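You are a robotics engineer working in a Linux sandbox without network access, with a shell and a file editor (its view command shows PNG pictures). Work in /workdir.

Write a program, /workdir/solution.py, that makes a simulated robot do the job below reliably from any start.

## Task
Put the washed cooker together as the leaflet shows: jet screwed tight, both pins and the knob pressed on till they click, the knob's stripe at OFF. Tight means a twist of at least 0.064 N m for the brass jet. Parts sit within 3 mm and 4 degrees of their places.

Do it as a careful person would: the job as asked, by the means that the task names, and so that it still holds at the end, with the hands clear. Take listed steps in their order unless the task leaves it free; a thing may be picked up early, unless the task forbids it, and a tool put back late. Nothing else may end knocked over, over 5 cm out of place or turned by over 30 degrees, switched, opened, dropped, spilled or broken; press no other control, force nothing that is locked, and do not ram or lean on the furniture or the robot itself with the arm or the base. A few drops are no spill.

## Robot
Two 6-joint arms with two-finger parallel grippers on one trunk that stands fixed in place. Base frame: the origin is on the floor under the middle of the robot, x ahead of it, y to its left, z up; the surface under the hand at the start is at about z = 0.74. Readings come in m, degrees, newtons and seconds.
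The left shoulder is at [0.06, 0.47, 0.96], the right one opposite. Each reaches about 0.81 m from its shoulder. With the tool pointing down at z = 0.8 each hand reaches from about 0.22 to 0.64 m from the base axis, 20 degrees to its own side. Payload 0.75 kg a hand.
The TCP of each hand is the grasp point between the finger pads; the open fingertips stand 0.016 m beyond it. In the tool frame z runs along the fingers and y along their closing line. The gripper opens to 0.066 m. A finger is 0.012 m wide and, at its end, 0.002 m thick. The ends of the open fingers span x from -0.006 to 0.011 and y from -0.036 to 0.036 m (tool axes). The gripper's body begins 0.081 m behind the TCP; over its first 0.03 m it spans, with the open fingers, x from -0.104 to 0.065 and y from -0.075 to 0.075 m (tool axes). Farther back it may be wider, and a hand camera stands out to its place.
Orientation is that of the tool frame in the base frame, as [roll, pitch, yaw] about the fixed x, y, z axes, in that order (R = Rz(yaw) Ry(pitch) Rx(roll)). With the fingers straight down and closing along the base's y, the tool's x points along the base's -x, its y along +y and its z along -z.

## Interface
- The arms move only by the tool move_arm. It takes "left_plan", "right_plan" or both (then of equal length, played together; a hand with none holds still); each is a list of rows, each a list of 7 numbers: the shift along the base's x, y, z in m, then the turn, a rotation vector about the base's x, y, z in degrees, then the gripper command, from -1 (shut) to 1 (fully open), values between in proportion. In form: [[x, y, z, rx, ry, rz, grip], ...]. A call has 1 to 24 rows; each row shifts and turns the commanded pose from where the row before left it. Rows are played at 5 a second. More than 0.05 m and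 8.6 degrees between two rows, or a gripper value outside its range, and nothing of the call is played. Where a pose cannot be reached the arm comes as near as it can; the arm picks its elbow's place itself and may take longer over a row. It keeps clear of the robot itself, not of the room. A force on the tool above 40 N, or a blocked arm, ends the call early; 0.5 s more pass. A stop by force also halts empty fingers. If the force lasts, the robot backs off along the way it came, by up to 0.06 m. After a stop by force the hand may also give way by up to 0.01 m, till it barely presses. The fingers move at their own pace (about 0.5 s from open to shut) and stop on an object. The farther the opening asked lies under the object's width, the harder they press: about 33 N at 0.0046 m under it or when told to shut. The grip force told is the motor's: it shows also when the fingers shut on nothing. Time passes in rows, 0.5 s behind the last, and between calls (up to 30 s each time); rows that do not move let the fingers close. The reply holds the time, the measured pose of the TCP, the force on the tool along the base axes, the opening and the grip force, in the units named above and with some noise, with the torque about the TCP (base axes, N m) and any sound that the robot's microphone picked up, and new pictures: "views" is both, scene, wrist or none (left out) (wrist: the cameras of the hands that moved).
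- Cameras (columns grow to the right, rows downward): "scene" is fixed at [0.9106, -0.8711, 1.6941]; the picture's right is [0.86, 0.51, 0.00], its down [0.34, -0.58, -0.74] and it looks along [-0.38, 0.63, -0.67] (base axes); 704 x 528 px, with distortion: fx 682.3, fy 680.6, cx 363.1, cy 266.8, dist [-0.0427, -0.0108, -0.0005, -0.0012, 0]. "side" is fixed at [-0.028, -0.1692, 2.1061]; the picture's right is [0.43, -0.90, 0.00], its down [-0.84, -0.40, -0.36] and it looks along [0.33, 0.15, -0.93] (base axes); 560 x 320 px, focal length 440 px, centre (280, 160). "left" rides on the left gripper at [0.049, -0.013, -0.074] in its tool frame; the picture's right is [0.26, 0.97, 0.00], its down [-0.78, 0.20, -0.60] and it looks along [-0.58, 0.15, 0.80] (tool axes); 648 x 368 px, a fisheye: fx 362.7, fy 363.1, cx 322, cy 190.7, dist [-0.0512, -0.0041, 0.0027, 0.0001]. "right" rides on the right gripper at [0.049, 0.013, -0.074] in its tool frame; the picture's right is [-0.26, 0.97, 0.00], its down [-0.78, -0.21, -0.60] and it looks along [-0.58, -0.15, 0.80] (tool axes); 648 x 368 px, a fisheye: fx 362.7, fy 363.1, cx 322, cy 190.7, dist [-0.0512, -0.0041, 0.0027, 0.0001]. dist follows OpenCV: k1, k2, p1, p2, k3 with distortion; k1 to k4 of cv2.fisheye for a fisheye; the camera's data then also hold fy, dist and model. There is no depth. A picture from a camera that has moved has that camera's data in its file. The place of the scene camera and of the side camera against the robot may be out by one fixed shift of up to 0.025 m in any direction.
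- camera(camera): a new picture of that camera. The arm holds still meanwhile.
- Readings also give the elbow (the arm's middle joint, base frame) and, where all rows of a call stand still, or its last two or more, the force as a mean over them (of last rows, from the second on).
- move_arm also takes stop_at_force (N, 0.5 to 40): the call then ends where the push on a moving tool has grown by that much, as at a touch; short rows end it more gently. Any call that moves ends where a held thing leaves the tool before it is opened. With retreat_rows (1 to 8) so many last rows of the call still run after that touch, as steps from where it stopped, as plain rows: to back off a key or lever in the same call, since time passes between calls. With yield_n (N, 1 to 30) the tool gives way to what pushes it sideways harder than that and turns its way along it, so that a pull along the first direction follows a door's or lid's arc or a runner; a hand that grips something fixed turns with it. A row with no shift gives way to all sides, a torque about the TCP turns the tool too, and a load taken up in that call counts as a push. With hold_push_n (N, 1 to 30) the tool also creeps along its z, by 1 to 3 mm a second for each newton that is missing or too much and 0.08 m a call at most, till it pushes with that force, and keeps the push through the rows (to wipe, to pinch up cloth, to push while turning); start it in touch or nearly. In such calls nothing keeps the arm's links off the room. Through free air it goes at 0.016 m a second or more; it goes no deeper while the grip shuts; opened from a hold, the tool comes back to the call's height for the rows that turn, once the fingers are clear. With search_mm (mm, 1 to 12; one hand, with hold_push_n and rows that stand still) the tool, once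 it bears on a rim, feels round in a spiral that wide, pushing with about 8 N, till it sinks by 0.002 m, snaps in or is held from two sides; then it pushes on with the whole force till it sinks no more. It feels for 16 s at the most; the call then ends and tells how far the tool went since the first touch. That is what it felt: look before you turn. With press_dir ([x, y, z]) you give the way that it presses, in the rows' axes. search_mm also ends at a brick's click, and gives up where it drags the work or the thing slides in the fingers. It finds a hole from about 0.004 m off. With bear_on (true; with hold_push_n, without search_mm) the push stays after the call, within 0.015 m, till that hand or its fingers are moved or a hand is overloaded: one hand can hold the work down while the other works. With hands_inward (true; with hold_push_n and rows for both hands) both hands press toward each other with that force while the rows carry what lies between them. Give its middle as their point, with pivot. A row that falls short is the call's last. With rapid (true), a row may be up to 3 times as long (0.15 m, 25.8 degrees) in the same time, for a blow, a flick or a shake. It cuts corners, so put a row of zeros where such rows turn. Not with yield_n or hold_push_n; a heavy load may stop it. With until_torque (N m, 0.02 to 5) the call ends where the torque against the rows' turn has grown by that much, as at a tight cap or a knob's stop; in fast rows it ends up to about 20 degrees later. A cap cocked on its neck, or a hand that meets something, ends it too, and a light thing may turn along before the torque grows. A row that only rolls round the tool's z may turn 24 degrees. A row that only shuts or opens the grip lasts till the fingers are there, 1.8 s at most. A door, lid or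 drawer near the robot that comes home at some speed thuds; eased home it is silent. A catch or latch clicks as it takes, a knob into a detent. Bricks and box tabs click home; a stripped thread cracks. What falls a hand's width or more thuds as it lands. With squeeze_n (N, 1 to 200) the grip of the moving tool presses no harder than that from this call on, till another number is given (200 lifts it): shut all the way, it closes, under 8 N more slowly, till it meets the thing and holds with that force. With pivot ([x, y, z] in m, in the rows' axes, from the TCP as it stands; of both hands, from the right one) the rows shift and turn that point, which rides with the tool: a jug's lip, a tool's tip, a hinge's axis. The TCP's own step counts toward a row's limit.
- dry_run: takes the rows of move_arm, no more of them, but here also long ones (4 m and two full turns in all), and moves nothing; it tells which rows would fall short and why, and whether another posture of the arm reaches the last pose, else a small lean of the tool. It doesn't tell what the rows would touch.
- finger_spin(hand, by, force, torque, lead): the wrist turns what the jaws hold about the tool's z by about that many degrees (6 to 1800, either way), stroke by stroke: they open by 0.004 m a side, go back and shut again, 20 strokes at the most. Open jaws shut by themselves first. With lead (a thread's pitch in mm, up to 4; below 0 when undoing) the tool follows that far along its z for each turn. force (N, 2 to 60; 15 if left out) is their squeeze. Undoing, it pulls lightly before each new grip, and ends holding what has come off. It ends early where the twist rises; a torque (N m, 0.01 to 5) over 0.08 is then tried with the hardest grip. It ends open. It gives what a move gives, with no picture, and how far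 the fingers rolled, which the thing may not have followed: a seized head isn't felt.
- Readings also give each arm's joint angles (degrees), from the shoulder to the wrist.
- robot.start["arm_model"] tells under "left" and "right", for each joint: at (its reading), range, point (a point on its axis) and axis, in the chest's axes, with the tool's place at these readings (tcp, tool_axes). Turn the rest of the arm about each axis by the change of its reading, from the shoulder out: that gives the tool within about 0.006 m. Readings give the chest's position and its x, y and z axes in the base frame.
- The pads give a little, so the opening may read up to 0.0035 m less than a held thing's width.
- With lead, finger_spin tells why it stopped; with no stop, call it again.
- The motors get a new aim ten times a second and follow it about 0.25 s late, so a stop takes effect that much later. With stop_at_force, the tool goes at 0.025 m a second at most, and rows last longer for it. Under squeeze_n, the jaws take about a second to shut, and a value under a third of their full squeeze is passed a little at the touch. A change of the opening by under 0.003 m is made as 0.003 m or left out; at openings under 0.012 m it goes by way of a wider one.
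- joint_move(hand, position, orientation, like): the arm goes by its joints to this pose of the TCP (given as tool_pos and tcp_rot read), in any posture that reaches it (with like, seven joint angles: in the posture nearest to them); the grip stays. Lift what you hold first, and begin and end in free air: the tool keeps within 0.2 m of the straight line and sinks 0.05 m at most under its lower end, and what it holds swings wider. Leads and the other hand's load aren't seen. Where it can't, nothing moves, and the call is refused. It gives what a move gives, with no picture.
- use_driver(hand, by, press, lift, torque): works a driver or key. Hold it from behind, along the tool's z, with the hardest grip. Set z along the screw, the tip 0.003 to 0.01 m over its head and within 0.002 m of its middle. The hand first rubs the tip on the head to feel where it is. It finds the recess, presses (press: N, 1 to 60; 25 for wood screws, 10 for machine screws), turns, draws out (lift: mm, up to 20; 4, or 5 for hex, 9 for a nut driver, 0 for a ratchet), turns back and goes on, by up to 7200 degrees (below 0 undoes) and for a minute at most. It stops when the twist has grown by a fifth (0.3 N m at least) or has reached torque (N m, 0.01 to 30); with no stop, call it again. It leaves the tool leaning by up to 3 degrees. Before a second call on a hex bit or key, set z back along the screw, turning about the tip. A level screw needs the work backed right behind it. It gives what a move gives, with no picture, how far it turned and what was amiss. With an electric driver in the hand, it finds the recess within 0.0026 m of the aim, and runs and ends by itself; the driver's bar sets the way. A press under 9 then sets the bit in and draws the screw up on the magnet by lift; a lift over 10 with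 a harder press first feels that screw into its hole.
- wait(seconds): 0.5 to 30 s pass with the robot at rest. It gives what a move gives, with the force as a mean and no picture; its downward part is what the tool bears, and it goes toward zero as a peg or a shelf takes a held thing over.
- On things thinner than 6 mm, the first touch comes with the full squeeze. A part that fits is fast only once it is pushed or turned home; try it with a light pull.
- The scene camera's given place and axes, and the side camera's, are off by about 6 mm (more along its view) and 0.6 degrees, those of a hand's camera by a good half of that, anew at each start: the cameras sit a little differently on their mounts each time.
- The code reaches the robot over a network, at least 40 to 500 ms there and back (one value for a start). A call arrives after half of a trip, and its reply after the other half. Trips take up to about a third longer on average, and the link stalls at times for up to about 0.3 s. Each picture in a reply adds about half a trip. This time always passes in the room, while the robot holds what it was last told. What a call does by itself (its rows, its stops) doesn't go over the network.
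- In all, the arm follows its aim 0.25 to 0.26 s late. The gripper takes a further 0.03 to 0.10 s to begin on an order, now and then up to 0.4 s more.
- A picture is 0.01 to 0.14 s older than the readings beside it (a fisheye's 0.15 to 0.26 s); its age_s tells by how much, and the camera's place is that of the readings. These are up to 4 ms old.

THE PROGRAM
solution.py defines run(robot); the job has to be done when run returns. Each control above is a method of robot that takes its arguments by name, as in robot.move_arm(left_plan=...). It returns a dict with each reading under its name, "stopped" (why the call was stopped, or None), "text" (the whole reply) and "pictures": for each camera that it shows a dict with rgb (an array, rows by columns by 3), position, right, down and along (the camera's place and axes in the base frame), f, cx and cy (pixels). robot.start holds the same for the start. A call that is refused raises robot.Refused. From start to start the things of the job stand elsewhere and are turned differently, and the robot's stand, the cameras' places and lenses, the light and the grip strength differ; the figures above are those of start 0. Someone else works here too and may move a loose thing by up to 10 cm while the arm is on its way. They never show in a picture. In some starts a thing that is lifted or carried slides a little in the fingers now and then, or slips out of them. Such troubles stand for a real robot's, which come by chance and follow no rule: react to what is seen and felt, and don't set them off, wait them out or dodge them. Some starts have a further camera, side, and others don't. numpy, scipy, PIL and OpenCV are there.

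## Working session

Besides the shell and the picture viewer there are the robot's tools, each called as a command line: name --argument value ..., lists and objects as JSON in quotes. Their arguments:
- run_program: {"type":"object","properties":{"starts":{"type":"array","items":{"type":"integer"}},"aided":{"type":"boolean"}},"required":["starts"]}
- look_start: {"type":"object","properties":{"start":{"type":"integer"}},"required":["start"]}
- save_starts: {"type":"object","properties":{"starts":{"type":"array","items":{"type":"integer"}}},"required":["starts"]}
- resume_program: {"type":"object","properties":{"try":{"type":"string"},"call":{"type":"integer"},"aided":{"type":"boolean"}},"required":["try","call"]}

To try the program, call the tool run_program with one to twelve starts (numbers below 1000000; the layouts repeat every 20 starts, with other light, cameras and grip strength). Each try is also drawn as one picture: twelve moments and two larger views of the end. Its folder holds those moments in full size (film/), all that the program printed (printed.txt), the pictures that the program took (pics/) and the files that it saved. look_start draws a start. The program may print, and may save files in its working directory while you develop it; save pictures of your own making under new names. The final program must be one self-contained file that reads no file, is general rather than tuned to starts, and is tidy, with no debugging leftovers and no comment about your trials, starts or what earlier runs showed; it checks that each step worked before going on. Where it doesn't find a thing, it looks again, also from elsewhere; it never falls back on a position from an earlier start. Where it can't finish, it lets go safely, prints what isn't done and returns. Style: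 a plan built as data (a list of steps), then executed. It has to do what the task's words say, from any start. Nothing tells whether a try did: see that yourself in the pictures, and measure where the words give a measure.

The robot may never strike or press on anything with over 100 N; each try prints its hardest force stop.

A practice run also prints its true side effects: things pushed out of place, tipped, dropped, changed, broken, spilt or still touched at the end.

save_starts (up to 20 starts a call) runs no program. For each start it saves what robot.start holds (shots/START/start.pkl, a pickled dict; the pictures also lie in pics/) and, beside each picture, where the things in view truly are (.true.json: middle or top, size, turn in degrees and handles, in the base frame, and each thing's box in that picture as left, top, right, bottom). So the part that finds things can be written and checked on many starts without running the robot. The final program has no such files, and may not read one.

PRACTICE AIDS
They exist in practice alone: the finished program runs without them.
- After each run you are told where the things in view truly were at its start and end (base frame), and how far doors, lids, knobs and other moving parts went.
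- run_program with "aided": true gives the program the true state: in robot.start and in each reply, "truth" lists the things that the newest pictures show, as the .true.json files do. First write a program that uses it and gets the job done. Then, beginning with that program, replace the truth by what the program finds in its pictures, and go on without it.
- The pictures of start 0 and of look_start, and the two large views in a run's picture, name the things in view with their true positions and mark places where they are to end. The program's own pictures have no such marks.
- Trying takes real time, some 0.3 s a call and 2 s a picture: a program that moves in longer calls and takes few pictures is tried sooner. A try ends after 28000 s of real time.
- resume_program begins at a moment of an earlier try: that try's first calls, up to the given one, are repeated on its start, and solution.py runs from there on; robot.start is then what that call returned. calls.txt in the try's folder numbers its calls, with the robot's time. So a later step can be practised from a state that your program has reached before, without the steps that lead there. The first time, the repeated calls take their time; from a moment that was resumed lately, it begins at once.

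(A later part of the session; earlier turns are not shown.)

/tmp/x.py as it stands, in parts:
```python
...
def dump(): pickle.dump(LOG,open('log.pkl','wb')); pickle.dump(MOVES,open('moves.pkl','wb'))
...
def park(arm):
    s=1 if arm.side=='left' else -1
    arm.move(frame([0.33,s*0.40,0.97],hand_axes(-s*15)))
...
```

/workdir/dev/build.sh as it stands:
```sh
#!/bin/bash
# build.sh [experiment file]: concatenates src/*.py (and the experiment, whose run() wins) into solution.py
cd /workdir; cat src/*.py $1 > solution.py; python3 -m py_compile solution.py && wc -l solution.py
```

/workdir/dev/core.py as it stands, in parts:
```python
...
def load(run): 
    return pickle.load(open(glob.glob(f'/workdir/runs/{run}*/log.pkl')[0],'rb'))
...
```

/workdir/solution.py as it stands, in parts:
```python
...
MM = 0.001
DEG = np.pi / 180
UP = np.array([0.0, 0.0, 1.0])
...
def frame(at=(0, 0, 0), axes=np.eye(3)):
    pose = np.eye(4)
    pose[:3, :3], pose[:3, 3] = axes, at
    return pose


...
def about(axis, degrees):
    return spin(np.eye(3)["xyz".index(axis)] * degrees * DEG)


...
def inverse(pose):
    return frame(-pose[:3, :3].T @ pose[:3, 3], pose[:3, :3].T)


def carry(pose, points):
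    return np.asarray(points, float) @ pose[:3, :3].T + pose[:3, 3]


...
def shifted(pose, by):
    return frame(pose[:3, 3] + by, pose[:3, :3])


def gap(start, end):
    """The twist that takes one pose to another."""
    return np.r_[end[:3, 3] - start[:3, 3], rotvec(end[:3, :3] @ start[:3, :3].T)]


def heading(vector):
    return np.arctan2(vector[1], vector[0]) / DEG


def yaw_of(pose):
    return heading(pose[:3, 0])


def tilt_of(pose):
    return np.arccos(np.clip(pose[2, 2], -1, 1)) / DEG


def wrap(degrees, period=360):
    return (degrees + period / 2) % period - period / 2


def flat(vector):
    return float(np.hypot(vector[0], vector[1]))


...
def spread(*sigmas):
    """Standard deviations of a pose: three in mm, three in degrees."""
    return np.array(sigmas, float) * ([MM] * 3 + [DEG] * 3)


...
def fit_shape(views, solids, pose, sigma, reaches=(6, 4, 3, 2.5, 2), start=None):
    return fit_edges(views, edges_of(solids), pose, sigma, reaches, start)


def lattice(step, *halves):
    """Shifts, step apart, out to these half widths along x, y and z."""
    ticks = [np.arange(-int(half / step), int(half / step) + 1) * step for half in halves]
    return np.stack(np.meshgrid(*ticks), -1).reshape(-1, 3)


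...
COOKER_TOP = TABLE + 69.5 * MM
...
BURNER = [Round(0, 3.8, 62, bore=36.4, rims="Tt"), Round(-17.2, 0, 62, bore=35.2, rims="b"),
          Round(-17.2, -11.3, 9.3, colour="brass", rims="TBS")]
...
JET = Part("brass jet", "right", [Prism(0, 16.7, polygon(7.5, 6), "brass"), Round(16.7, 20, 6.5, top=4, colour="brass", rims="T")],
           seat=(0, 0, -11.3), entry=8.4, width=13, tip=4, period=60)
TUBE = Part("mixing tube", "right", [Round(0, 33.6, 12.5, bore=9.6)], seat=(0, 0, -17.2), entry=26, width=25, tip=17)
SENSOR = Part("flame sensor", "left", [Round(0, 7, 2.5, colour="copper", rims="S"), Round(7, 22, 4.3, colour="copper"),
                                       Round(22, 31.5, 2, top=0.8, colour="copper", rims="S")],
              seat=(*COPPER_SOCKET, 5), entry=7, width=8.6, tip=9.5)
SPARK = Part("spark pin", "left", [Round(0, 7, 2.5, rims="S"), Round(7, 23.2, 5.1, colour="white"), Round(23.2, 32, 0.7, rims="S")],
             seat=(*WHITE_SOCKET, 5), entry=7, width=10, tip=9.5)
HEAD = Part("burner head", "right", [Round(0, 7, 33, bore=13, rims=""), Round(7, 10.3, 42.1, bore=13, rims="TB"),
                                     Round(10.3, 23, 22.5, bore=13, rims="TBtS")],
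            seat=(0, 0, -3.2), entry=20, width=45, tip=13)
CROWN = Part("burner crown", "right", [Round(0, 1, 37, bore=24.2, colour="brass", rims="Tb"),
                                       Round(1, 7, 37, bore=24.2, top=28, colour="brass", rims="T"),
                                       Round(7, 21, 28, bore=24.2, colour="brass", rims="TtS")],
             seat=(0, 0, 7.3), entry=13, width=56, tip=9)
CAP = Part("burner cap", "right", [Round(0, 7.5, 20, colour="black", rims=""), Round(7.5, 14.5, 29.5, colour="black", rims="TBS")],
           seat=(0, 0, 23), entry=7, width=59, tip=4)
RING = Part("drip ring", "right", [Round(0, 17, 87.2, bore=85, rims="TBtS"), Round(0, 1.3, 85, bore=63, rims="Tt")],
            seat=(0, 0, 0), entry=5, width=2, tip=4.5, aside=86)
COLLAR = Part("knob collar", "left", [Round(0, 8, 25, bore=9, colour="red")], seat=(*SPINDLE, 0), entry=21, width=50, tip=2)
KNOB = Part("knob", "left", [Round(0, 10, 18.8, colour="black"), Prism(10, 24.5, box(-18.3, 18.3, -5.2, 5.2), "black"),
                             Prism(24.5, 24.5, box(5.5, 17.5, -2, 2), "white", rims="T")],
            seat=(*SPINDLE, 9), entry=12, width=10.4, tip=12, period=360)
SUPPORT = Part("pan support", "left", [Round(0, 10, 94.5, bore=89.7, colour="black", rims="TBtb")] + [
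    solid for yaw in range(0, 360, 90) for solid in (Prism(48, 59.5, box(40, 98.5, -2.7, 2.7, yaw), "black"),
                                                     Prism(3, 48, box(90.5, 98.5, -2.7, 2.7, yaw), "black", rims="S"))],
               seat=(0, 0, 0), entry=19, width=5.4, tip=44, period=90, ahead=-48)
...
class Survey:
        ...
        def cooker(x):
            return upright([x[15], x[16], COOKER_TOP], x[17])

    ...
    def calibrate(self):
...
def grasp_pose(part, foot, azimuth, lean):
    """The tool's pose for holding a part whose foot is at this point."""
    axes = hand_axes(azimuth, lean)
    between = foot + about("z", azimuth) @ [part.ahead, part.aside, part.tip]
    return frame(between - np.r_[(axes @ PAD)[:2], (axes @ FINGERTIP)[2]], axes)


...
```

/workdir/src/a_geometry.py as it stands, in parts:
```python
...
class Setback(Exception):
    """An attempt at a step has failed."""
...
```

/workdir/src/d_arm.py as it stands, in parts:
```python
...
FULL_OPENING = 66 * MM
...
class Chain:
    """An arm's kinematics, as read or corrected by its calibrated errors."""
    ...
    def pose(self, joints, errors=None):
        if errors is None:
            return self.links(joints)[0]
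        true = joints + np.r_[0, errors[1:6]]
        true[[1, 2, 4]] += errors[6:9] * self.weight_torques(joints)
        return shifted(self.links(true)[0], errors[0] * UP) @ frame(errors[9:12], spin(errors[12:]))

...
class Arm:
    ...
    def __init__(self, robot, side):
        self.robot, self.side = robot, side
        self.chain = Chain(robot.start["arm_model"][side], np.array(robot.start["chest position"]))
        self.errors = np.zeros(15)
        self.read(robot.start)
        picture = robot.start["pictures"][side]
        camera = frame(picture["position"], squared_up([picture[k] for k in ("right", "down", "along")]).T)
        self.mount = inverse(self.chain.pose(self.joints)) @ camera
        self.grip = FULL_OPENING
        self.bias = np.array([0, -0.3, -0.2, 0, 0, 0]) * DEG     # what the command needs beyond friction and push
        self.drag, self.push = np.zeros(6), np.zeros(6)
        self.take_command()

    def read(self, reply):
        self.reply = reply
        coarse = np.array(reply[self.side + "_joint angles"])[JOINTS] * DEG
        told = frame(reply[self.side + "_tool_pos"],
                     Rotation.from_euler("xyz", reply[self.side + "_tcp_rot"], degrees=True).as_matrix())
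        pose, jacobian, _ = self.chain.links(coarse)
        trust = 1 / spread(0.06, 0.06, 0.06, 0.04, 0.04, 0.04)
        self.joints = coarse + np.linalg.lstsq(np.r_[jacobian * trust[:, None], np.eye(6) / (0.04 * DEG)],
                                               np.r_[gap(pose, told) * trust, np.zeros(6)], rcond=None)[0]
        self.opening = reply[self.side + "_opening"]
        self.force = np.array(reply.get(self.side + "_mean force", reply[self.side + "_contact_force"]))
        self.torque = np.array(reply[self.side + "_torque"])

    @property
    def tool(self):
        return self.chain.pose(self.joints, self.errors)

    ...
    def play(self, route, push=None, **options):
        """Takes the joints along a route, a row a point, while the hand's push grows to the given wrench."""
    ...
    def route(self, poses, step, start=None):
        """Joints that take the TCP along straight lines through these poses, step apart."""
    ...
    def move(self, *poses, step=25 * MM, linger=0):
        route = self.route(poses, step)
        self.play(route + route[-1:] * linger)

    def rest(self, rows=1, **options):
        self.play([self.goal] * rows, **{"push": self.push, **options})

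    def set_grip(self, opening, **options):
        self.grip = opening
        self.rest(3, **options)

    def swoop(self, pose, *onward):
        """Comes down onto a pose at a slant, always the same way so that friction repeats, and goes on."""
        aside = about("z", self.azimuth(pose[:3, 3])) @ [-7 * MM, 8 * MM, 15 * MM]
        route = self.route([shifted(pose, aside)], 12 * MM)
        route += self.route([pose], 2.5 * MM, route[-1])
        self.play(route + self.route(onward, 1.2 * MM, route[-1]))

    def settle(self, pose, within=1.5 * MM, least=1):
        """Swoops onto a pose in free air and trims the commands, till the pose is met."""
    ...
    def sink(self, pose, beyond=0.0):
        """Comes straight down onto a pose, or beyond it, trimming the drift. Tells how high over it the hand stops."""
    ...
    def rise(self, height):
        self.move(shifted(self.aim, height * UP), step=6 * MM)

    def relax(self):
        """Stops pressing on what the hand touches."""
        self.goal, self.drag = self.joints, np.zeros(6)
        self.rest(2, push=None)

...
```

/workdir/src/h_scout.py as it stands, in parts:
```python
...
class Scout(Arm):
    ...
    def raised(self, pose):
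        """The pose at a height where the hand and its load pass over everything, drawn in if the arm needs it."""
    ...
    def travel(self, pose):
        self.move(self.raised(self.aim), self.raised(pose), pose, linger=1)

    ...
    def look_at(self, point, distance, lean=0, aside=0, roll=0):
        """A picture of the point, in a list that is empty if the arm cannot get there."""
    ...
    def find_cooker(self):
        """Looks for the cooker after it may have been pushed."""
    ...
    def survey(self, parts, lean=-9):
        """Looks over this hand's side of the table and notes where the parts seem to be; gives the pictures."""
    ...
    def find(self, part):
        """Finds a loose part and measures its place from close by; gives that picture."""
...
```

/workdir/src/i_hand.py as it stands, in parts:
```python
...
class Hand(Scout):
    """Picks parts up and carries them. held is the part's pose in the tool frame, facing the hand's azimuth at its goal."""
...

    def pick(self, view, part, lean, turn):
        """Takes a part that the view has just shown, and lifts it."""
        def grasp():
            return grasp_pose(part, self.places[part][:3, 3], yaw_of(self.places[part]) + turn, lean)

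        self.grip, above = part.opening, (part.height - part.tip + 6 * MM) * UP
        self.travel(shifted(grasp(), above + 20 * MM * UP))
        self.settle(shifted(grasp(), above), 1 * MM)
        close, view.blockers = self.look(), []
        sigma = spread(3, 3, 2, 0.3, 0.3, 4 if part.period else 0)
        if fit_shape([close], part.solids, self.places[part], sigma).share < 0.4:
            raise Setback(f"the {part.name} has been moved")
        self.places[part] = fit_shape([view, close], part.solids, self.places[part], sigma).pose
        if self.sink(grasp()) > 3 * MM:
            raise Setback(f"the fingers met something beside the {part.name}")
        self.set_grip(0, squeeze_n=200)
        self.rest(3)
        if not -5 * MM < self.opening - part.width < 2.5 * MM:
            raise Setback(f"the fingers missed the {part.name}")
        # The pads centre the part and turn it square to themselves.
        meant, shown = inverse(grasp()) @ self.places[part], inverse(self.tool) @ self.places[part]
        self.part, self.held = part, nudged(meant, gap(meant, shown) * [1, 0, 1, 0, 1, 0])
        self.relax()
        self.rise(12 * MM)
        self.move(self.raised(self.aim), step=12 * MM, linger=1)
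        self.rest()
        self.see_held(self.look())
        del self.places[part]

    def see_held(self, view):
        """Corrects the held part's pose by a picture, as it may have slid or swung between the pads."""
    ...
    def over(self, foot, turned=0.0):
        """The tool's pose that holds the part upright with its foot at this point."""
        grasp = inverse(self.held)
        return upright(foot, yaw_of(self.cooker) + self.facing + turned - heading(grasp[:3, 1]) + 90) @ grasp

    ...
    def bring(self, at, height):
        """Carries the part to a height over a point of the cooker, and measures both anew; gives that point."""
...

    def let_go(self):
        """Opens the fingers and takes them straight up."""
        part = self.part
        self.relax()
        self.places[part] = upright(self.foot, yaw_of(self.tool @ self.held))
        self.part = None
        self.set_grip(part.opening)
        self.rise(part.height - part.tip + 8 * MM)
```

```bash
cd /workdir && python3 - <<'E'
def sub(fn,a,b,cnt=1):
    s=open(fn).read(); assert a in s,(fn,a); open(fn,'w').write(s.replace(a,b,cnt))
sub('src/d_arm.py','''        self.errors = np.zeros(15)
        self.read(robot.start)''','''        self.errors, self.heard = np.zeros(15), ""
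        self.read(robot.start)''')
sub('src/d_arm.py','''        self.force = np.array(reply.get(self.side + "_mean force", reply[self.side + "_contact_force"]))
        self.torque = np.array(reply[self.side + "_torque"])
''','''        self.heard += str(reply.get("heard", ""))
''')
sub('src/i_hand.py','''        del self.places[part]

''','''
''')
sub('src/i_hand.py','''        self.relax()
        self.rise(12 * MM)
''','''        self.origin = self.places.pop(part)[:3, 3], heading(self.tool[:3, 1]) - 90
        self.relax()
        self.rise(12 * MM)
''')
sub('src/i_hand.py','''    def let_go(self):''','''    def gauge(self, level):
        """Corrects the held part's distance from the camera, now that its foot bears on this level."""
        sight = self.foot - (self.tool @ self.mount)[:3, 3]
        excess = np.clip(self.foot[2] - level, -2 * MM, 2 * MM)
        self.held = inverse(self.tool) @ shifted(self.tool @ self.held, -sight * excess / sight[2])

    def let_go(self):''')
open('src/i_hand.py','a').write('''
    def put_back(self):
        """Sets the part down where it was taken from."""
        foot, azimuth = self.origin
        self.facing = azimuth - yaw_of(self.cooker)
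        self.travel(self.over(foot + 15 * MM * UP))
        self.sink(self.over(foot), 3 * MM)
        self.let_go()

    def recover(self):
        """Gets clear after a setback. The hand keeps a part that it still holds."""
        lost = "left the tool" in self.reply["text"]
        self.relax()
        if self.part and (lost or self.opening < self.part.width - 5 * MM):
            self.places[self.part] = upright([*self.foot[:2], self.part.stands])
            self.part = None
        if not self.part:
            self.set_grip(min(max(self.grip, self.opening + 12 * MM), FULL_OPENING))
        self.move(self.raised(self.aim), step=8 * MM)

    def inspect(self, part):
        """Looks from two sides at a part just fitted, and gives its pose on the cooker."""
        seat, views = self.seat(part), []
        self.grip = FULL_OPENING
        for aside in (-25, 25, 0):
            if len(views) < 2:
                views += self.look_at(carry(seat, [0, 0, part.height / 2]), 240 if part.radius > 50 * MM else 150, aside=aside)
        model = self.model(part)
        for view in views:
            view.blockers = [(part.solids, seat)]
            fit = fit_shape([view], model, self.cooker, spread(3, 3, 0.7, 0.2, 0.2, 0.7), CLOSE_SEARCH)
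            view.pose, view.blockers = self.cooker @ inverse(fit.pose) @ view.pose, [(model, self.cooker)]
        sigma = spread(3, 3, 3, 5, 5, 5 if part.period else 0)
        return max((fit_shape(views, part.solids, seat, sigma, CLOSE_SEARCH, shifted(seat, high * UP))
                    for high in np.linspace(0, part.entry, 4)), key=lambda fit: fit.matched)
''')
E
cat > src/j_fit.py <<'E'


# ---------------------------------------------------------------- ways of fitting a part

NUDGES = np.array([(0, 0, 0), (-1.2, 0, 0), (1.2, 0, 0), (0, 1.2, 0), (0, -1.2, 0)]) * MM
PLATE, STUD = BURNER[0].high, JET.seat[2] + JET.entry


def lower(hand, at, entry):
    """Sets the held part down on a point of the cooker, trying beside it if the part stays high."""
    foot = hand.bring(at, entry + 12 * MM)
    for nudge in NUDGES:
        aim = foot + about("z", hand.azimuth(foot)) @ nudge
        hand.settle(hand.over(aim + (entry + 3 * MM) * UP), 0.8 * MM)
        height = hand.sink(hand.over(aim), beyond=2 * MM)
        if height < 3 * MM:
            hand.let_go()
            return
        hand.relax()
        hand.rise(entry + 8 * MM - height)
    raise Setback(f"the {hand.part.name} does not go down")


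def dab(hand, point, depth):
    """Swoops the held part's foot onto a point and aims on below it. Gives where the foot ends: out, left, up."""
    axes = about("z", hand.azimuth(point))
    hand.swoop(hand.over(point + 0.3 * MM * UP), hand.over(point - depth * UP))
    return axes.T @ (hand.foot - point)


def land(hand, mouth, depth, within, rim):
    """Gets the held part's foot into a narrow mouth, no more than within off its middle; searches if it meets the rim."""
    axes, grid = about("z", hand.azimuth(mouth)), lattice(0.25, 3, 3, 0)
    belief = np.exp(-((grid / [1, 0.7, 1]) ** 2).sum(1) / 2)
    catches = np.exp(-((grid[:, None] - grid) ** 2).sum(2) / 0.9 ** 2)
    trim = np.zeros(3)
    for attempt in range(14):
        aim = grid[(catches @ belief).argmax()] * MM
        miss = dab(hand, mouth + axes @ (aim + trim), depth) + trim
        if miss[2] < -1.8 * MM:
            if flat(miss) < within * (1 + attempt / 10):
                return
            trim = trim - 0.4 * miss * [1, 1, 0]
        else:
            if rim and attempt == 0:
                hand.gauge(mouth[2])
            for slid in (0, 1):
                belief *= 1 - 0.7 * np.exp(-(np.linalg.norm((grid - (aim + miss) / MM + [slid, 0, 0])[:, :2], axis=1) / 0.9) ** 4)
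        hand.move(hand.over(mouth + axes @ aim + 5 * MM * UP), step=4 * MM)
    raise Setback(f"the {hand.part.name} does not find its seat")


def press(hand):
    """Pushes down, harder and harder, till the held part clicks."""
    for force in range(3, 34, 3):
        hand.rest(2, push=np.r_[-force * UP, 0, 0, 0])
        if "snap" in hand.heard or "click" in hand.heard:
            hand.let_go()
            return
    raise Setback(f"the {hand.part.name} does not click")


def set_down(hand, part):
    lower(hand, part.seat, part.entry)


def plug_in(hand, part):
    """A pin keeps the tilt with which it clicks, so it has to go in dead over its socket."""
    mouth = hand.bring(part.seat, part.entry + 15 * MM) + part.entry * UP
    beside = carry(hand.cooker, about("z", 17 * np.sign(part.seat[1])) @ part.seat * [1, 1, 0] + PLATE * UP)
    hand.settle(hand.over(mouth + 3 * MM * UP), 0.9 * MM, 3)
    hand.move(hand.over(beside + 20 * MM * UP), step=6 * MM)
    dab(hand, beside, 5 * MM)
    hand.gauge(beside[2])
    hand.move(hand.over(beside + 20 * MM * UP), step=6 * MM)
    hand.heard = ""
    land(hand, mouth, 6 * MM, 0.45 * MM, False)
    press(hand)


def press_on(hand, part):
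    mouth = hand.bring(part.seat, part.entry + 15 * MM) + part.entry * UP
    hand.settle(hand.over(mouth + 3 * MM * UP), 0.8 * MM, 2)
    hand.heard = ""
    dab(hand, mouth, 6 * MM)
    press(hand)


def twist(hand, axis, lean, squeeze, step):
    """One stroke on the jet. Tells whether it stood fast, which shows as its corners wedging the fingers apart."""
    def at(turn):
        return grasp_pose(JET, axis, hand.azimuth(axis) + turn, lean)

    hand.grip = 24 * MM
    hand.play([hand.goal] * 2 + hand.route([at(turn) for turn in np.linspace(-JET.swing, JET.swing, 10)[1:]], 25 * MM))
    hand.set_grip(0, squeeze_n=squeeze)
    openings = [hand.opening]
    for turn in np.linspace(JET.swing, -JET.swing, 1 + 2 * JET.swing // step)[1:]:
        hand.move(at(turn + step / 2), at(turn))
        openings.append(hand.opening)
        if openings[-1] > min(openings) + 0.7 * MM:
            return True
    return False


def screw_on(hand, part):
    """Sets the jet on its stud, runs it down with a light grip and tightens it with a firmer one."""
    mouth = hand.bring(part.seat, part.entry + 20 * MM) + part.entry * UP
    hand.settle(hand.over(mouth + 3 * MM * UP), 0.9 * MM, 3)
    land(hand, mouth, 5 * MM, 2 * MM, True)
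    foot, lean = hand.foot, 180 - tilt_of(hand.tool)
    axis = np.r_[(foot + mouth)[:2] / 2, mouth[2] - 3.6 * MM]
    hand.move(*[hand.over(foot - 1.5 * MM * UP, turn) for turn in np.linspace(0, -part.swing, 6)[1:]])
    hand.part = None
    for _ in range(40):
        if twist(hand, axis, lean, 10, 11) and twist(hand, axis, lean, 22, 6):
            hand.part = part
            hand.let_go()
            return
    raise Setback("the jet does not get tight")
E
cat > src/k_job.py <<'E'


# ---------------------------------------------------------------- the job

# The leaflet's steps: each part, and how it is fitted.
PLAN = [(JET, screw_on), (TUBE, set_down), (SENSOR, plug_in), (SPARK, plug_in), (HEAD, set_down), (CROWN, set_down),
        (CAP, set_down), (RING, set_down), (COLLAR, set_down), (KNOB, press_on), (SUPPORT, set_down)]
# Free spots on the cooker's top, where a small part can change hands.
STOPS = np.array([(-135, 0, 0), (-135, 60, 0), (-80, 105, 0), (70, 105, 0)]) * MM
ATTEMPTS = 5


class Job:
    def __init__(self, robot):
        self.fitted, self.busy = {}, None
        self.hands = {side: Hand(robot, side, self.fitted) for side in ("right", "left")}
        self.sides = {part: part.side for part in PARTS}
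        self.failed = {part: [] for part in PARTS}

    def use(self, side):
        """The hand of this side, with the other out of its way."""
        hand = self.hands[side]
        if hand is not self.busy:
            self.hands["left" if side == "right" else "right"].park()
            self.busy = hand
            if hand.cooker is None:
                hand.calibrate()
            else:
                hand.find_cooker()
        return hand

    def prepare(self):
        for side in ("left", "right"):
            self.use(side).survey([part for part in PARTS if part.side == side])

    def relay(self, giver, part, doubt, limit):
        """The best way to the seat with a stop on the cooker's top: the plan to that stop, the stop, the next hand."""
        best = None
        for stop in (upright(at, yaw) for at in STOPS for yaw in range(0, part.period or 1, 30)):
            for taker in self.hands.values():
                onward = 15 + taker.plan(part, taker.cooker @ stop, taker.seat(part))[0]
                if onward < limit:
                    plan = giver.plan(part, giver.places[part], giver.cooker @ stop, doubt)
                    if plan[0] / 2 + onward < limit:
                        best, limit = (plan, stop, taker), plan[0] / 2 + onward
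        return best

    def fetch(self, part):
        """Gets a part into a hand that can fit it."""
        hand = self.use(self.sides[part])
        while hand.part is not part:
            view = hand.find(part)
            doubt, goal = hand.doubt(view, part, self.failed[part]), hand.seat(part)
            plan, relay = hand.plan(part, hand.places[part], goal, doubt), None
            if part in (COLLAR, KNOB) and plan[0] > 30 and hand.places[part][2, 3] < COOKER_TOP - 30 * MM:
                relay = self.relay(hand, part, doubt, plan[0])
            if relay:
                plan, stop, taker = relay
                goal = hand.cooker @ stop
            _, lean, first, last = plan
            if lean is None:
                raise Setback(f"the {part.name} is out of reach")
            hand.facing = yaw_of(goal) + last - yaw_of(hand.cooker)
            hand.pick(view, part, lean, first, self.failed[part])
            if relay:
                lower(hand, stop[:3, 3], 2 * MM)
                del hand.places[part]
                self.sides[part], hand = taker.side, self.use(taker.side)
                hand.places[part] = hand.cooker @ stop
        return hand

    def check(self, hand, part):
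        """Takes a part as fitted if the pictures show it in its seat."""
        fit = hand.inspect(part)
        self.fitted[part] = part.seat
        del hand.places[part]

    def step(self, part, fit):
        for attempt in range(ATTEMPTS):
            try:
                hand = self.fetch(part)
                fit(hand, part)
                self.check(hand, part)
                return
            except Setback as setback:
                print(f"{part.name}: {setback}")
                self.busy.recover()
        raise Setback(f"the {part.name} could not be fitted")

    def finish(self):
        """Lets go of anything still held and takes the hands clear."""
        for hand in self.hands.values():
            if hand.part:
                hand.put_back()
            hand.park()


def run(robot):
    job = Job(robot)
    try:
        job.prepare()
        for part, fit in PLAN:
            job.step(part, fit)
    except Setback as setback:
        print(f"Stopped: {setback}.")
    job.finish()
    missing = [part.name for part, _ in PLAN if part not in job.fitted]
    print("Not fitted: " + ", ".join(missing) + "." if missing else "The cooker is put together.")
E
python3 - <<'E'
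def sub(fn,a,b,cnt=1):
    s=open(fn).read(); assert a in s,(fn,a); open(fn,'w').write(s.replace(a,b,cnt))
f='/workdir/src/i_hand.py'
sub(f,'def pick(self, view, part, lean, turn):\n        """Takes a part that the view has just shown, and lifts it."""','def pick(self, view, part, lean, turn, failed):\n        """Takes a part that the view has just shown, and lifts it. failed collects the azimuths of grasps that miss."""')
sub(f,'''        if self.sink(grasp()) > 3 * MM:
''','''        failed.append(yaw_of(self.places[part]) + turn)
        if self.sink(grasp()) > 3 * MM:
''')
sub(f,'''        # The pads centre''','''        failed.pop()
        # The pads centre''')
E
cat > dev/spy.py <<'E'


# ================= development logging (never part of the final file)
import pickle, time, traceback, glob as _glob, os as _os
np.set_printoptions(suppress=True, linewidth=220, precision=1)
SHORT={'spare cooker body':'body','mixing tube':'tube','burner head':'head','brass burner crown':'crown','burner cap':'cap','drip ring':'ring','spare pan support':'supp','knob collar':'collar','brass jet':'jet','spare cooker knob':'knob','spark pin':'spark','flame sensor':'sensor','pin block':'block','pan support tray':'trayL','burner tray':'trayR','cooker leaflet':'leaf'}
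NAME={'jet':JET,'tube':TUBE,'sensor':SENSOR,'spark':SPARK,'head':HEAD,'crown':CROWN,'cap':CAP,'ring':RING,'collar':COLLAR,'knob':KNOB,'supp':SUPPORT}
KEY={p:n for n,p in NAME.items()}
TRUTH={}; LOG=[]; _f=open('log.txt','w'); _t0=time.time(); _R=[None]; _TAG=['']
def log(*a): print(f'[{_R[0].n}]',*a,file=_f,flush=True)
def note(reply):
    for t in reply.get('truth',[]) or []: TRUTH[SHORT.get(t['name'],t['name'])]=t
class Spy:
    def __init__(s,r): s.r=r; s.start=r.start; s.Refused=r.Refused; s.n=0; note(r.start); _R[0]=s
    def __getattr__(s,k):
        def f(**kw):
            out=getattr(s.r,k)(**kw); s.n+=1; note(out); s.last=out
            if out.get('stopped'): log('   STOP',out['stopped'])
            if out.get('heard'): log('   HEARD',out['heard'])
            if 'out of reach' in out['text']: log('   SHORT',[l for l in out['text'].split('\n') if 'out of reach' in l])
            return out
        return f
def mm(g): return np.r_[g[:3]*1e3,g[3:]/DEG]
def tcooker():
    t=TRUTH['body']; return upright([*t['centre'][:2],COOKER_TOP],t['yaw']+90)@frame([24.7*MM,0,0])
def own(arm,part):
    t=TRUTH[KEY[part]]; return arm.cooker@inverse(tcooker())@upright([*t['centre'][:2],t['foot_top_z'][0]],t['yaw']+90)
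def terr(arm,part,pose):
    if KEY[part] not in TRUTH or 'body' not in TRUTH: return ''
    o=own(arm,part); return f"T-err {(pose[:3,3]-o[:3,3])*1e3}"+(f" yaw {wrap(yaw_of(pose)-yaw_of(o),part.period):.0f}" if part.period else '')+f" Ttilt {TRUTH[KEY[part]]['tilt']}"
def rel(part):
    if KEY[part] not in TRUTH or 'body' not in TRUTH: return ''
    t=TRUTH[KEY[part]]; p=carry(inverse(tcooker()),[*t['centre'][:2],t['foot_top_z'][0]])
    return f"T-seat {(p-part.seat)*1e3} yaw {wrap(t['yaw']-TRUTH['body']['yaw']):.0f} Ttilt {t['tilt']}"
def hook(owner,name,after=None,before=None):
    old=getattr(owner,name) if owner else globals()[name]
    def new(*a,**k):
        tag=_TAG[0]; _TAG[0]=name if name not in('look','look_at','settle','sink','dab','read') else tag
        try:
            b=before(*a,**k) if before else None
            r=old(*a,**k)
        finally: _TAG[0]=tag
        if after: after(r,b,*a,**k)
        return r
    if owner: setattr(owner,name,new)
    else: globals()[name]=new
def _look(v,b,h):
    LOG.append(dict(n=_R[0].n,tag=_TAG[0],side=h.side,pic={k:x for k,x in v.picture.items() if k!='truth'},joints=v.joints,tool=v.tool,pose=v.pose,open=v.opening,truth=dict(TRUTH),cooker=h.cooker,part=KEY.get(h.part),held=h.held,step=_STEP[0],
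        places={KEY[p]:x for p,x in h.places.items()},fitted=[KEY[p] for p in h.fitted]))
_STEP=['']
hook(Arm,'look',_look)
hook(Scout,'calibrate',lambda r,b,h: log(h.side,'calibrated',h.errors[:9]/DEG,h.errors[9:12]*1e3,h.errors[12:]/DEG,'cooker',h.cooker[:2,3]*1e3,round(yaw_of(h.cooker),1)))
hook(Scout,'survey',lambda r,b,h,parts,*a: [log('  survey',KEY[p],(h.places[p][:3,3]*1e3,terr(h,p,h.places[p])) if p in h.places else 'NONE') for p in parts])
hook(Scout,'find',lambda r,b,h,p: log('  found',h.side,h.places[p][:3,3]*1e3,terr(h,p,h.places[p]),'looks',len(LOG)-b),lambda h,p:len(LOG))
hook(Scout,'find_cooker',lambda r,b,h: log('  find_cooker',h.side,mm(gap(b,h.cooker))),lambda h:h.cooker)
_FIT=[None]
def _lastfit(r,b,*a,**k): _FIT[0]=r; _FITS.append(r)
_FITS=[]
hook(None,'fit_shape',_lastfit)
def shares(b): return ' '.join(f'{f.matched:.0f}/{f.share:.2f}' for f in _FITS[b:][:3])
def nf(*a,**k): del _FITS[:]; return 0
hook(Scout,'see_cooker',lambda r,b,h,*a: log('  see_cooker',r,mm(gap(b,h.cooker)),shares(0)),lambda h,*a:(nf(),h.cooker)[1])
hook(Hand,'pick',None,lambda h,v,p,lean,turn,failed: log('  pick lean',lean,'azimuth',round(wrap(yaw_of(h.places[p])+turn)),'radial',round(h.azimuth(h.places[p][:3,3])),'facing',round(wrap(h.facing+yaw_of(h.cooker))),'radial',round(h.azimuth(h.seat(p)[:3,3]))) or nf())
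def _held0(h,v):
    s=shares(0) if _TAG[0]=='x' else ''; nf(); return h.held
hook(Hand,'see_held',lambda r,b,h,v: log('  held',mm(gap(b,h.held)),shares(0),len(_FITS),'open',round(h.opening*1e3,1),terr(h,h.part,v.tool@h.held)),_held0)
hook(Arm,'sink',lambda r,b,h,pose,*a,**k: log('  sink',mm(gap(pose,h.tool)),'F',h.reply[h.side+'_contact_force'],shares(0) if not h.part else rel(h.part)))
hook(Arm,'settle',lambda r,b,h,pose,*a,**k: log('  settle',_R[0].n-b,mm(gap(pose,h.tool))),lambda *a,**k:_R[0].n)
hook(None,'dab',lambda r,b,h,point,depth: log('  dab at',about('z',h.azimuth(point)).T@(point-h.seat(h.part)[:3,3])*1e3,'->',r*1e3,rel(h.part)))
hook(Hand,'let_go',lambda r,b,h: log('  let go',rel(b)),lambda h:(log('  before let go',about('z',h.azimuth(h.foot)).T@(h.foot-h.seat(h.part)[:3,3])*1e3,'push',h.push[2],rel(h.part)),h.part)[1])
_OP=[]
hook(Arm,'read',lambda r,b,h,reply:_OP.append((h.opening*1e3,reply[h.side+'_torque'][2])))
def _tw0(*a): del _OP[:]; return TRUTH.get('jet',{}).get('yaw',0)
hook(None,'twist',lambda r,b,h,axis,lean,sq,step: log('  twist',sq,r,np.array(_OP)[1:,0],'T',np.round(np.array(_OP)[1:,1]*100).astype(int),'turned',wrap(TRUTH.get('jet',{}).get('yaw',0)-b),rel(JET)),_tw0)
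def _insp(r,b,h,p):
    g=gap(h.seat(p),r.pose); log('  inspect',h.cooker[:3,:3].T@g[:3]*1e3,h.cooker[:3,:3].T@g[3:]/DEG,f'{r.matched:.0f}/{r.share:.2f}','cooker',shares(0)[:15],'|',rel(p))
hook(Hand,'inspect',_insp,nf)
hook(Hand,'recover',None,lambda h: log('  RECOVER',traceback.format_exc().strip().split('\n')[-1]))
hook(Job,'relay',lambda r,b,*a: log('  relay',None if r is None else (r[0],r[1][:3,3]*1e3,round(yaw_of(r[1])),r[2].side),'limit',a[-1],f'{time.time()-b:.0f}s'),lambda *a:time.time())
def _pack(job):
    def k(d): return {KEY[p]:x for p,x in d.items()}
    hands={s:{**{a:b for a,b in h.__dict__.items() if a not in('robot','fitted','places','part')},'places':k(h.places),'part':KEY.get(h.part)} for s,h in job.hands.items()}
    return _R[0].n,hands,k(job.fitted),job.busy.side,k(job.sides),dict(TRUTH)
def _step0(job,part,fit):
    _STEP[0]=KEY[part]; log('STEP',KEY[part],f'{time.time()-_t0:.0f}s'); pickle.dump(_pack(job),open(f'cp_{KEY[part]}.pkl','wb'))
hook(Job,'step',None,_step0)
_run=run
def run(robot):
    robot=Spy(robot)
    try:
        if RESUME:
            n,hands,fitted,busy,sides,T=pickle.load(open(f'/workdir/runs/{RESUME[0]}/cp_{RESUME[1]}.pkl','rb')); robot.n=n; TRUTH.update(T)
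            def k(d): return {NAME[p]:x for p,x in d.items()}
            job=Job.__new__(Job); job.fitted=k(fitted); job.sides=k(sides); job.failed={p:[] for p in PARTS}; job.hands={}
            for s,d in hands.items():
                h=job.hands[s]=Hand.__new__(Hand); h.__dict__.update(d); h.robot=robot; h.fitted=job.fitted; h.places=k(d['places']); h.part=NAME.get(d['part'])
            job.busy=job.hands[busy]
            for part,fit in PLAN:
                if part not in job.fitted: job.step(part,fit)
                if KEY[part]==UNTIL: break
        elif UNTIL:
            job=Job(robot); job.prepare()
            for part,fit in PLAN:
                job.step(part,fit)
                if KEY[part]==UNTIL: break
        else: _run(robot)
    except Exception:
        log('CRASH',traceback.format_exc()); print(traceback.format_exc()[-400:])
    finally:
        log('END',f'{time.time()-_t0:.0f}s'); pickle.dump(LOG,open('log.pkl','wb'))
E
cat > dev/dev.sh <<'E'
#!/bin/bash
# dev.sh [until] [run step]: builds solution.py with logging
cd /workdir; cp dev/spy.py /tmp/x.py; [ -n "$EXTRA" ] && cat $EXTRA >> /tmp/x.py
echo "UNTIL='$1'" >> /tmp/x.py
if [ -n "$2" ]; then echo "RESUME=('$2','$3')" >> /tmp/x.py; grep "STEP $3" runs/$2/log.txt; else echo "RESUME=None" >> /tmp/x.py; fi
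dev/build.sh /tmp/x.py
E
chmod +x dev/dev.sh; dev/dev.sh; python3 -m pyflakes solution.py 2>/dev/null | head
```

```text
1613 solution.py
```

run_program --starts '[0,10]' --aided true

```text
start 0: the program ran to its end; ended at 139 s after 89 calls; force stops 0; side effects: none; picture: runs/029_start0/film.png
truly, at the start (base frame, m): spare cooker body middle [0.495, 0.034, 0.785], turned -93.0 degrees; mixing tube middle [0.63, -0.381, 0.761], turned -91.0 degrees; burner head middle [0.415, -0.189, 0.755], turned -91.0 degrees; brass burner crown middle [0.414, -0.291, 0.754], turned -91.0 degrees; burner cap middle [0.466, -0.377, 0.751], turned -91.0 degrees; drip ring middle [0.584, -0.241, 0.753], turned -91.0 degrees; spare pan support middle [0.573, 0.329, 0.774], turned -89.0 degrees; knob collar middle [0.4, 0.415, 0.748], turned -89.0 degrees; brass jet middle [0.551, -0.38, 0.754], turned 89.0 degrees; spare cooker knob middle [0.378, 0.347, 0.756], turned -121.0 degrees; spark pin middle [0.402, 0.232, 0.765], turned 91.0 degrees; flame sensor middle [0.401, 0.272, 0.765], turned 91.0 degrees; pin block middle [0.402, 0.252, 0.75], turned -89.0 degrees; pan support tray middle [0.519, 0.329, 0.747], turned -89.0 degrees; burner tray middle [0.522, -0.277, 0.747], turned -91.0 degrees
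truly, at the end (base frame, m): spare cooker body middle [0.495, 0.034, 0.785], turned -93.0 degrees; mixing tube middle [0.63, -0.381, 0.761], turned -91.0 degrees; burner head middle [0.415, -0.189, 0.755], turned -91.0 degrees; brass burner crown middle [0.414, -0.291, 0.754], turned -91.0 degrees; burner cap middle [0.466, -0.377, 0.751], turned -91.0 degrees; drip ring middle [0.584, -0.241, 0.753], turned -91.0 degrees; spare pan support middle [0.573, 0.329, 0.774], turned -89.0 degrees; knob collar middle [0.4, 0.415, 0.748], turned -89.0 degrees; brass jet middle [0.551, -0.38, 0.754], turned 89.0 degrees; spare cooker knob middle [0.378, 0.347, 0.756], turned -121.0 degrees; spark pin middle [0.402, 0.232, 0.765], turned 91.0 degrees; flame sensor middle [0.401, 0.272, 0.765], turned 91.0 degrees; burner tray middle [0.522, -0.277, 0.747], turned -91.0 degrees; pin block middle [0.402, 0.252, 0.75], turned -89.0 degrees; pan support tray middle [0.519, 0.329, 0.747], turned -89.0 degrees
le "solution.py", line 1586, in _step0
    _STEP[0]=KEY[part]; log('STEP',KEY[part],f'{time.time()-_t0:.0f}s'); pickle.dump(_pack(job),open(f'cp_{KEY[part]}.pkl','wb'))
                                                                         ~~~~~~~~~~~^^^^^^^^^^^^^^^^^^^^^^^^^^^^^^^^^^^^^^^^^^^^^
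_pickle.PicklingError: Can't pickle <class '<run_path>.Chain'>: import of module '<run_path>' failed

start 10: the program ran to its end; ended at 138 s after 86 calls; force stops 0; side effects: none; picture: runs/029_start10/film.png
truly, at the start (base frame, m): spare cooker body middle [0.408, 0.028, 0.785], turned -88.0 degrees; mixing tube middle [0.527, -0.388, 0.761], turned -90.0 degrees; burner head middle [0.31, -0.199, 0.755], turned -90.0 degrees; brass burner crown middle [0.31, -0.301, 0.754], turned -90.0 degrees; burner cap middle [0.362, -0.386, 0.751], turned -90.0 degrees; drip ring middle [0.48, -0.249, 0.753], turned -90.0 degrees; spare pan support middle [0.472, 0.335, 0.774], turned -89.0 degrees; knob collar middle [0.298, 0.421, 0.748], turned -89.0 degrees; brass jet middle [0.447, -0.388, 0.754], turned 90.0 degrees; spare cooker knob middle [0.276, 0.34, 0.756], turned 160.0 degrees; spark pin middle [0.301, 0.238, 0.765], turned 91.0 degrees; flame sensor middle [0.301, 0.278, 0.765], turned 91.0 degrees; pin block middle [0.301, 0.258, 0.75], turned -89.0 degrees; pan support tray middle [0.418, 0.335, 0.747], turned -89.0 degrees; burner tray middle [0.418, -0.285, 0.747], turned -90.0 degrees; cooker leaflet middle [0.715, 0.11, 0.873], turned -87.0 degrees
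truly, at the end (base frame, m): spare cooker body middle [0.408, 0.028, 0.785], turned -88.0 degrees; mixing tube middle [0.527, -0.388, 0.761], turned -90.0 degrees; burner head middle [0.31, -0.199, 0.755], turned -90.0 degrees; brass burner crown middle [0.31, -0.301, 0.754], turned -90.0 degrees; burner cap middle [0.362, -0.386, 0.751], turned -90.0 degrees; drip ring middle [0.48, -0.249, 0.753], turned -90.0 degrees; spare pan support middle [0.472, 0.335, 0.774], turned -89.0 degrees; knob collar middle [0.298, 0.421, 0.748], turned -89.0 degrees; brass jet middle [0.447, -0.388, 0.754], turned 90.0 degrees; spare cooker knob middle [0.276, 0.34, 0.756], turned 160.0 degrees; spark pin middle [0.301, 0.238, 0.765], turned 91.0 degrees; flame sensor middle [0.301, 0.278, 0.765], turned 91.0 degrees; pan support tray middle [0.418, 0.335, 0.747], turned -89.0 degrees; pin block middle [0.301, 0.258, 0.75], turned -89.0 degrees; burner tray middle [0.418, -0.285, 0.747], turned -90.0 degrees; cooker leaflet middle [0.715, 0.11, 0.873], turned -87.0 degrees
le "solution.py", line 1586, in _step0
    _STEP[0]=KEY[part]; log('STEP',KEY[part],f'{time.time()-_t0:.0f}s'); pickle.dump(_pack(job),open(f'cp_{KEY[part]}.pkl','wb'))
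                                                                         ~~~~~~~~~~~^^^^^^^^^^^^^^^^^^^^^^^^^^^^^^^^^^^^^^^^^^^^^
_pickle.PicklingError: Can't pickle <class '<run_path>.Chain'>: import of module '<run_path>' failed
```

```bash
cd /workdir && python3 - <<'E'
def sub(fn,a,b,cnt=1):
    s=open(fn).read(); assert a in s,(fn,a); open(fn,'w').write(s.replace(a,b,cnt))
sub('dev/spy.py',"if a not in('robot','fitted','places','part')},","if a not in('robot','fitted','places','part','chain')},'chain':h.chain.__dict__,")
sub('dev/spy.py',"h.part=NAME.get(d['part'])","h.part=NAME.get(d['part']); h.chain=Chain.__new__(Chain); h.chain.__dict__.update(d['chain'])")
E
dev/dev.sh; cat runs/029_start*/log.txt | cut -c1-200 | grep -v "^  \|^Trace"
```

```text
1613 solution.py
[32] left calibrated [-0.1 -0.3 -0.3  5.4 -1.1 -4.7 -0.   0.1 -0.3] [ 0.2  0.1 -0.9] [-0.1  0.   0. ] cooker [509.7  15. ] -4.9
[44]   survey supp (array([572.9, 309.5, 742.9]), 'T-err [-0.1  0.2 -1.1] yaw -0 Ttilt 0')
[44]   survey collar (array([402. , 402.3, 742.9]), 'T-err [-1.   1.2 -1.1] Ttilt 0')
[44]   survey knob (array([378.6, 334.6, 742.9]), 'T-err [-0.1  0.7 -1.1] yaw -2 Ttilt 0')
[44]   survey sensor (array([398.6, 258.9, 748.9]), 'T-err [-0.6  0.8 -0.1] Ttilt 0')
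[44]   survey spark (array([398.1, 218.6, 748.8]), 'T-err [-0.7  0.5 -0.2] Ttilt 0')
[77] right calibrated [ 0.1  0.1 -0.5  4.2 -2.2 -0.8  0.  -0.  -0. ] [ 0.3  0.2 -0.4] [-0.4  0.1 -0. ] cooker [518.2  47.4] -1.7
[89]   survey ring (array([ 591.1, -226.2,  745.5]), 'T-err [ 2.2 -1.5  1.5] Ttilt 0')
[89]   survey head (array([ 420. , -177.5,  743.4]), 'T-err [ 1.3 -0.8 -0.6] Ttilt 0')
[89]   survey crown (array([ 419.4, -280.1,  748.5]), 'T-err [-0.7 -1.4  4.5] Ttilt 0')
[89]   survey cap (array([ 475.5, -365.1,  744.1]), 'T-err [ 1.4 -1.6  0.1] Ttilt 0')
[89]   survey tube (array([ 645.9, -365.3,  743.7]), 'T-err [ 7.7 -1.7 -0.3] Ttilt 0')
[89]   survey jet (array([ 559.4, -365.9,  743.8]), 'T-err [ 0.3 -1.5 -0.2] yaw -0 Ttilt 0')
[89] STEP jet 157s
[89] CRASH Traceback (most recent call last):
_pickle.PicklingError: Can't pickle <class '<run_path>.Chain'>: import of module '<run_path>' failed

[89] END 157s
[32] left calibrated [ 0.1  1.1  0.2 -2.   0.7  1.4 -0.1 -0.1  0.4] [ 0.4 -0.2 -0.2] [-0.5 -0.4 -0. ] cooker [434.5  33.4] 2.5
[44]   survey supp (array([471.5, 341. , 741.3]), 'T-err [ 0.3  1.1 -2.7] yaw -0 Ttilt 0')
[44]   survey collar (array([296.9, 426.1, 743.5]), 'T-err [ 0.4  1.7 -0.5] Ttilt 0')
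[44]   survey knob (array([189. ,  76.1, 744.2]), 'T-err [ -86.1 -267.1    0.2] yaw -74 Ttilt 0')
[44]   survey sensor (array([300.9, 281.4, 748.9]), 'T-err [ 0.3 -0.  -0.1] Ttilt 0')
[44]   survey spark (array([302.6, 241.2, 748.8]), 'T-err [ 1.7 -0.2 -0.2] Ttilt 0')
[74] right calibrated [-0.1 -0.2 -0.2  1.5 -0.6  1.2  0.  -0.1  0. ] [ 0.1 -0.1 -0.9] [-0.5  0.1  0. ] cooker [433.4  33.7] 2.6
[86]   survey ring (array([ 483.2, -242.7,  743.3]), 'T-err [-0.7  0.9 -0.7] Ttilt 0')
[86]   survey head (array([ 313.5, -195.4,  745.9]), 'T-err [0.2 0.1 1.9] Ttilt 0')
[86]   survey crown (array([ 313.7, -297.8,  748.2]), 'T-err [-0.7 -0.3  4.2] Ttilt 0')
[86]   survey cap (array([ 368.2, -382. ,  743.8]), 'T-err [ 0.8 -0.1 -0.2] Ttilt 0')
[86]   survey tube (array([ 749.9, -604.2,  743.7]), 'T-err [ 217.5 -222.1   -0.3] Ttilt 0')
[86]   survey jet (array([ 453.6, -383.5,  743.8]), 'T-err [ 1.2 -0.5 -0.2] yaw -4 Ttilt 0')
[86] STEP jet 154s
[86] CRASH Traceback (most recent call last):
_pickle.PicklingError: Can't pickle <class '<run_path>.Chain'>: import of module '<run_path>' failed

[86] END 154s
```

run_program --starts '[0,10]' --aided true

```text
start 0: the program ran to its end; ended at 189 s after 121 calls; force stops 0; side effects: none; picture: runs/030_start0/film.png
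truly, at the start (base frame, m): spare cooker body middle [0.495, 0.034, 0.785], turned -93.0 degrees; mixing tube middle [0.63, -0.381, 0.761], turned -91.0 degrees; burner head middle [0.415, -0.189, 0.755], turned -91.0 degrees; brass burner crown middle [0.414, -0.291, 0.754], turned -91.0 degrees; burner cap middle [0.466, -0.377, 0.751], turned -91.0 degrees; drip ring middle [0.584, -0.241, 0.753], turned -91.0 degrees; spare pan support middle [0.573, 0.329, 0.774], turned -89.0 degrees; knob collar middle [0.4, 0.415, 0.748], turned -89.0 degrees; brass jet middle [0.551, -0.38, 0.754], turned 89.0 degrees; spare cooker knob middle [0.378, 0.347, 0.756], turned -121.0 degrees; spark pin middle [0.402, 0.232, 0.765], turned 91.0 degrees; flame sensor middle [0.401, 0.272, 0.765], turned 91.0 degrees; pin block middle [0.402, 0.252, 0.75], turned -89.0 degrees; pan support tray middle [0.519, 0.329, 0.747], turned -89.0 degrees; burner tray middle [0.522, -0.277, 0.747], turned -91.0 degrees
truly, at the end (base frame, m): spare cooker body middle [0.495, 0.034, 0.785], turned -93.0 degrees; mixing tube middle [0.63, -0.381, 0.761], turned -91.0 degrees; burner head middle [0.415, -0.189, 0.755], turned -91.0 degrees; brass burner crown middle [0.414, -0.291, 0.754], turned -91.0 degrees; burner cap middle [0.466, -0.377, 0.751], turned -91.0 degrees; drip ring middle [0.584, -0.241, 0.753], turned -91.0 degrees; spare pan support middle [0.573, 0.329, 0.774], turned -89.0 degrees; knob collar middle [0.4, 0.415, 0.748], turned -89.0 degrees; brass jet middle [0.551, -0.38, 0.754], turned 89.0 degrees; spare cooker knob middle [0.378, 0.347, 0.756], turned -121.0 degrees; spark pin middle [0.402, 0.232, 0.765], turned 91.0 degrees; flame sensor middle [0.401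, 0.272, 0.765], turned 91.0 degrees; pin block middle [0.402, 0.252, 0.75], turned -89.0 degrees; pan support tray middle [0.519, 0.329, 0.747], turned -89.0 degrees; burner tray middle [0.522, -0.277, 0.747], turned -91.0 degrees
brass jet: the brass jet is out of reach
brass jet: the brass jet is out of reach
brass jet: the brass jet is out of reach
brass jet: the brass jet is out of reach
brass jet: the brass jet is out of reach
Stopped: the brass jet could not be fitted.
Not fitted: brass jet, mixing tube, flame sensor, spark pin, burner head, burner crown, burner cap, drip ring, knob collar, knob, pan support.

start 10: the program ran to its end; ended at 187 s after 118 calls; force stops 0; side effects: none; picture: runs/030_start10/film.png
truly, at the start (base frame, m): spare cooker body middle [0.408, 0.028, 0.785], turned -88.0 degrees; mixing tube middle [0.527, -0.388, 0.761], turned -90.0 degrees; burner head middle [0.31, -0.199, 0.755], turned -90.0 degrees; brass burner crown middle [0.31, -0.301, 0.754], turned -90.0 degrees; burner cap middle [0.362, -0.386, 0.751], turned -90.0 degrees; drip ring middle [0.48, -0.249, 0.753], turned -90.0 degrees; spare pan support middle [0.472, 0.335, 0.774], turned -89.0 degrees; knob collar middle [0.298, 0.421, 0.748], turned -89.0 degrees; brass jet middle [0.447, -0.388, 0.754], turned 90.0 degrees; spare cooker knob middle [0.276, 0.34, 0.756], turned 160.0 degrees; spark pin middle [0.301, 0.238, 0.765], turned 91.0 degrees; flame sensor middle [0.301, 0.278, 0.765], turned 91.0 degrees; pin block middle [0.301, 0.258, 0.75], turned -89.0 degrees; pan support tray middle [0.418, 0.335, 0.747], turned -89.0 degrees; burner tray middle [0.418, -0.285, 0.747], turned -90.0 degrees; cooker leaflet middle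 [0.715, 0.11, 0.873], turned -87.0 degrees
truly, at the end (base frame, m): spare cooker body middle [0.408, 0.028, 0.785], turned -88.0 degrees; mixing tube middle [0.527, -0.388, 0.761], turned -90.0 degrees; burner head middle [0.31, -0.199, 0.755], turned -90.0 degrees; brass burner crown middle [0.31, -0.301, 0.754], turned -90.0 degrees; burner cap middle [0.362, -0.386, 0.751], turned -90.0 degrees; drip ring middle [0.48, -0.249, 0.753], turned -90.0 degrees; spare pan support middle [0.472, 0.335, 0.774], turned -89.0 degrees; knob collar middle [0.298, 0.421, 0.748], turned -89.0 degrees; brass jet middle [0.447, -0.388, 0.754], turned 90.0 degrees; spare cooker knob middle [0.276, 0.34, 0.756], turned 160.0 degrees; spark pin middle [0.301, 0.238, 0.765], turned 91.0 degrees; flame sensor middle [0.301, 0.278, 0.765], turned 91.0 degrees; pan support tray middle [0.418, 0.335, 0.747], turned -89.0 degrees; pin block middle [0.301, 0.258, 0.75], turned -89.0 degrees; burner tray middle [0.418, -0.285, 0.747], turned -90.0 degrees
brass jet: the brass jet is out of reach
brass jet: the brass jet is out of reach
brass jet: the brass jet is out of reach
brass jet: the brass jet is out of reach
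brass jet: the brass jet is out of reach
Stopped: the brass jet could not be fitted.
Not fitted: brass jet, mixing tube, flame sensor, spark pin, burner head, burner crown, burner cap, drip ring, knob collar, knob, pan support.
```

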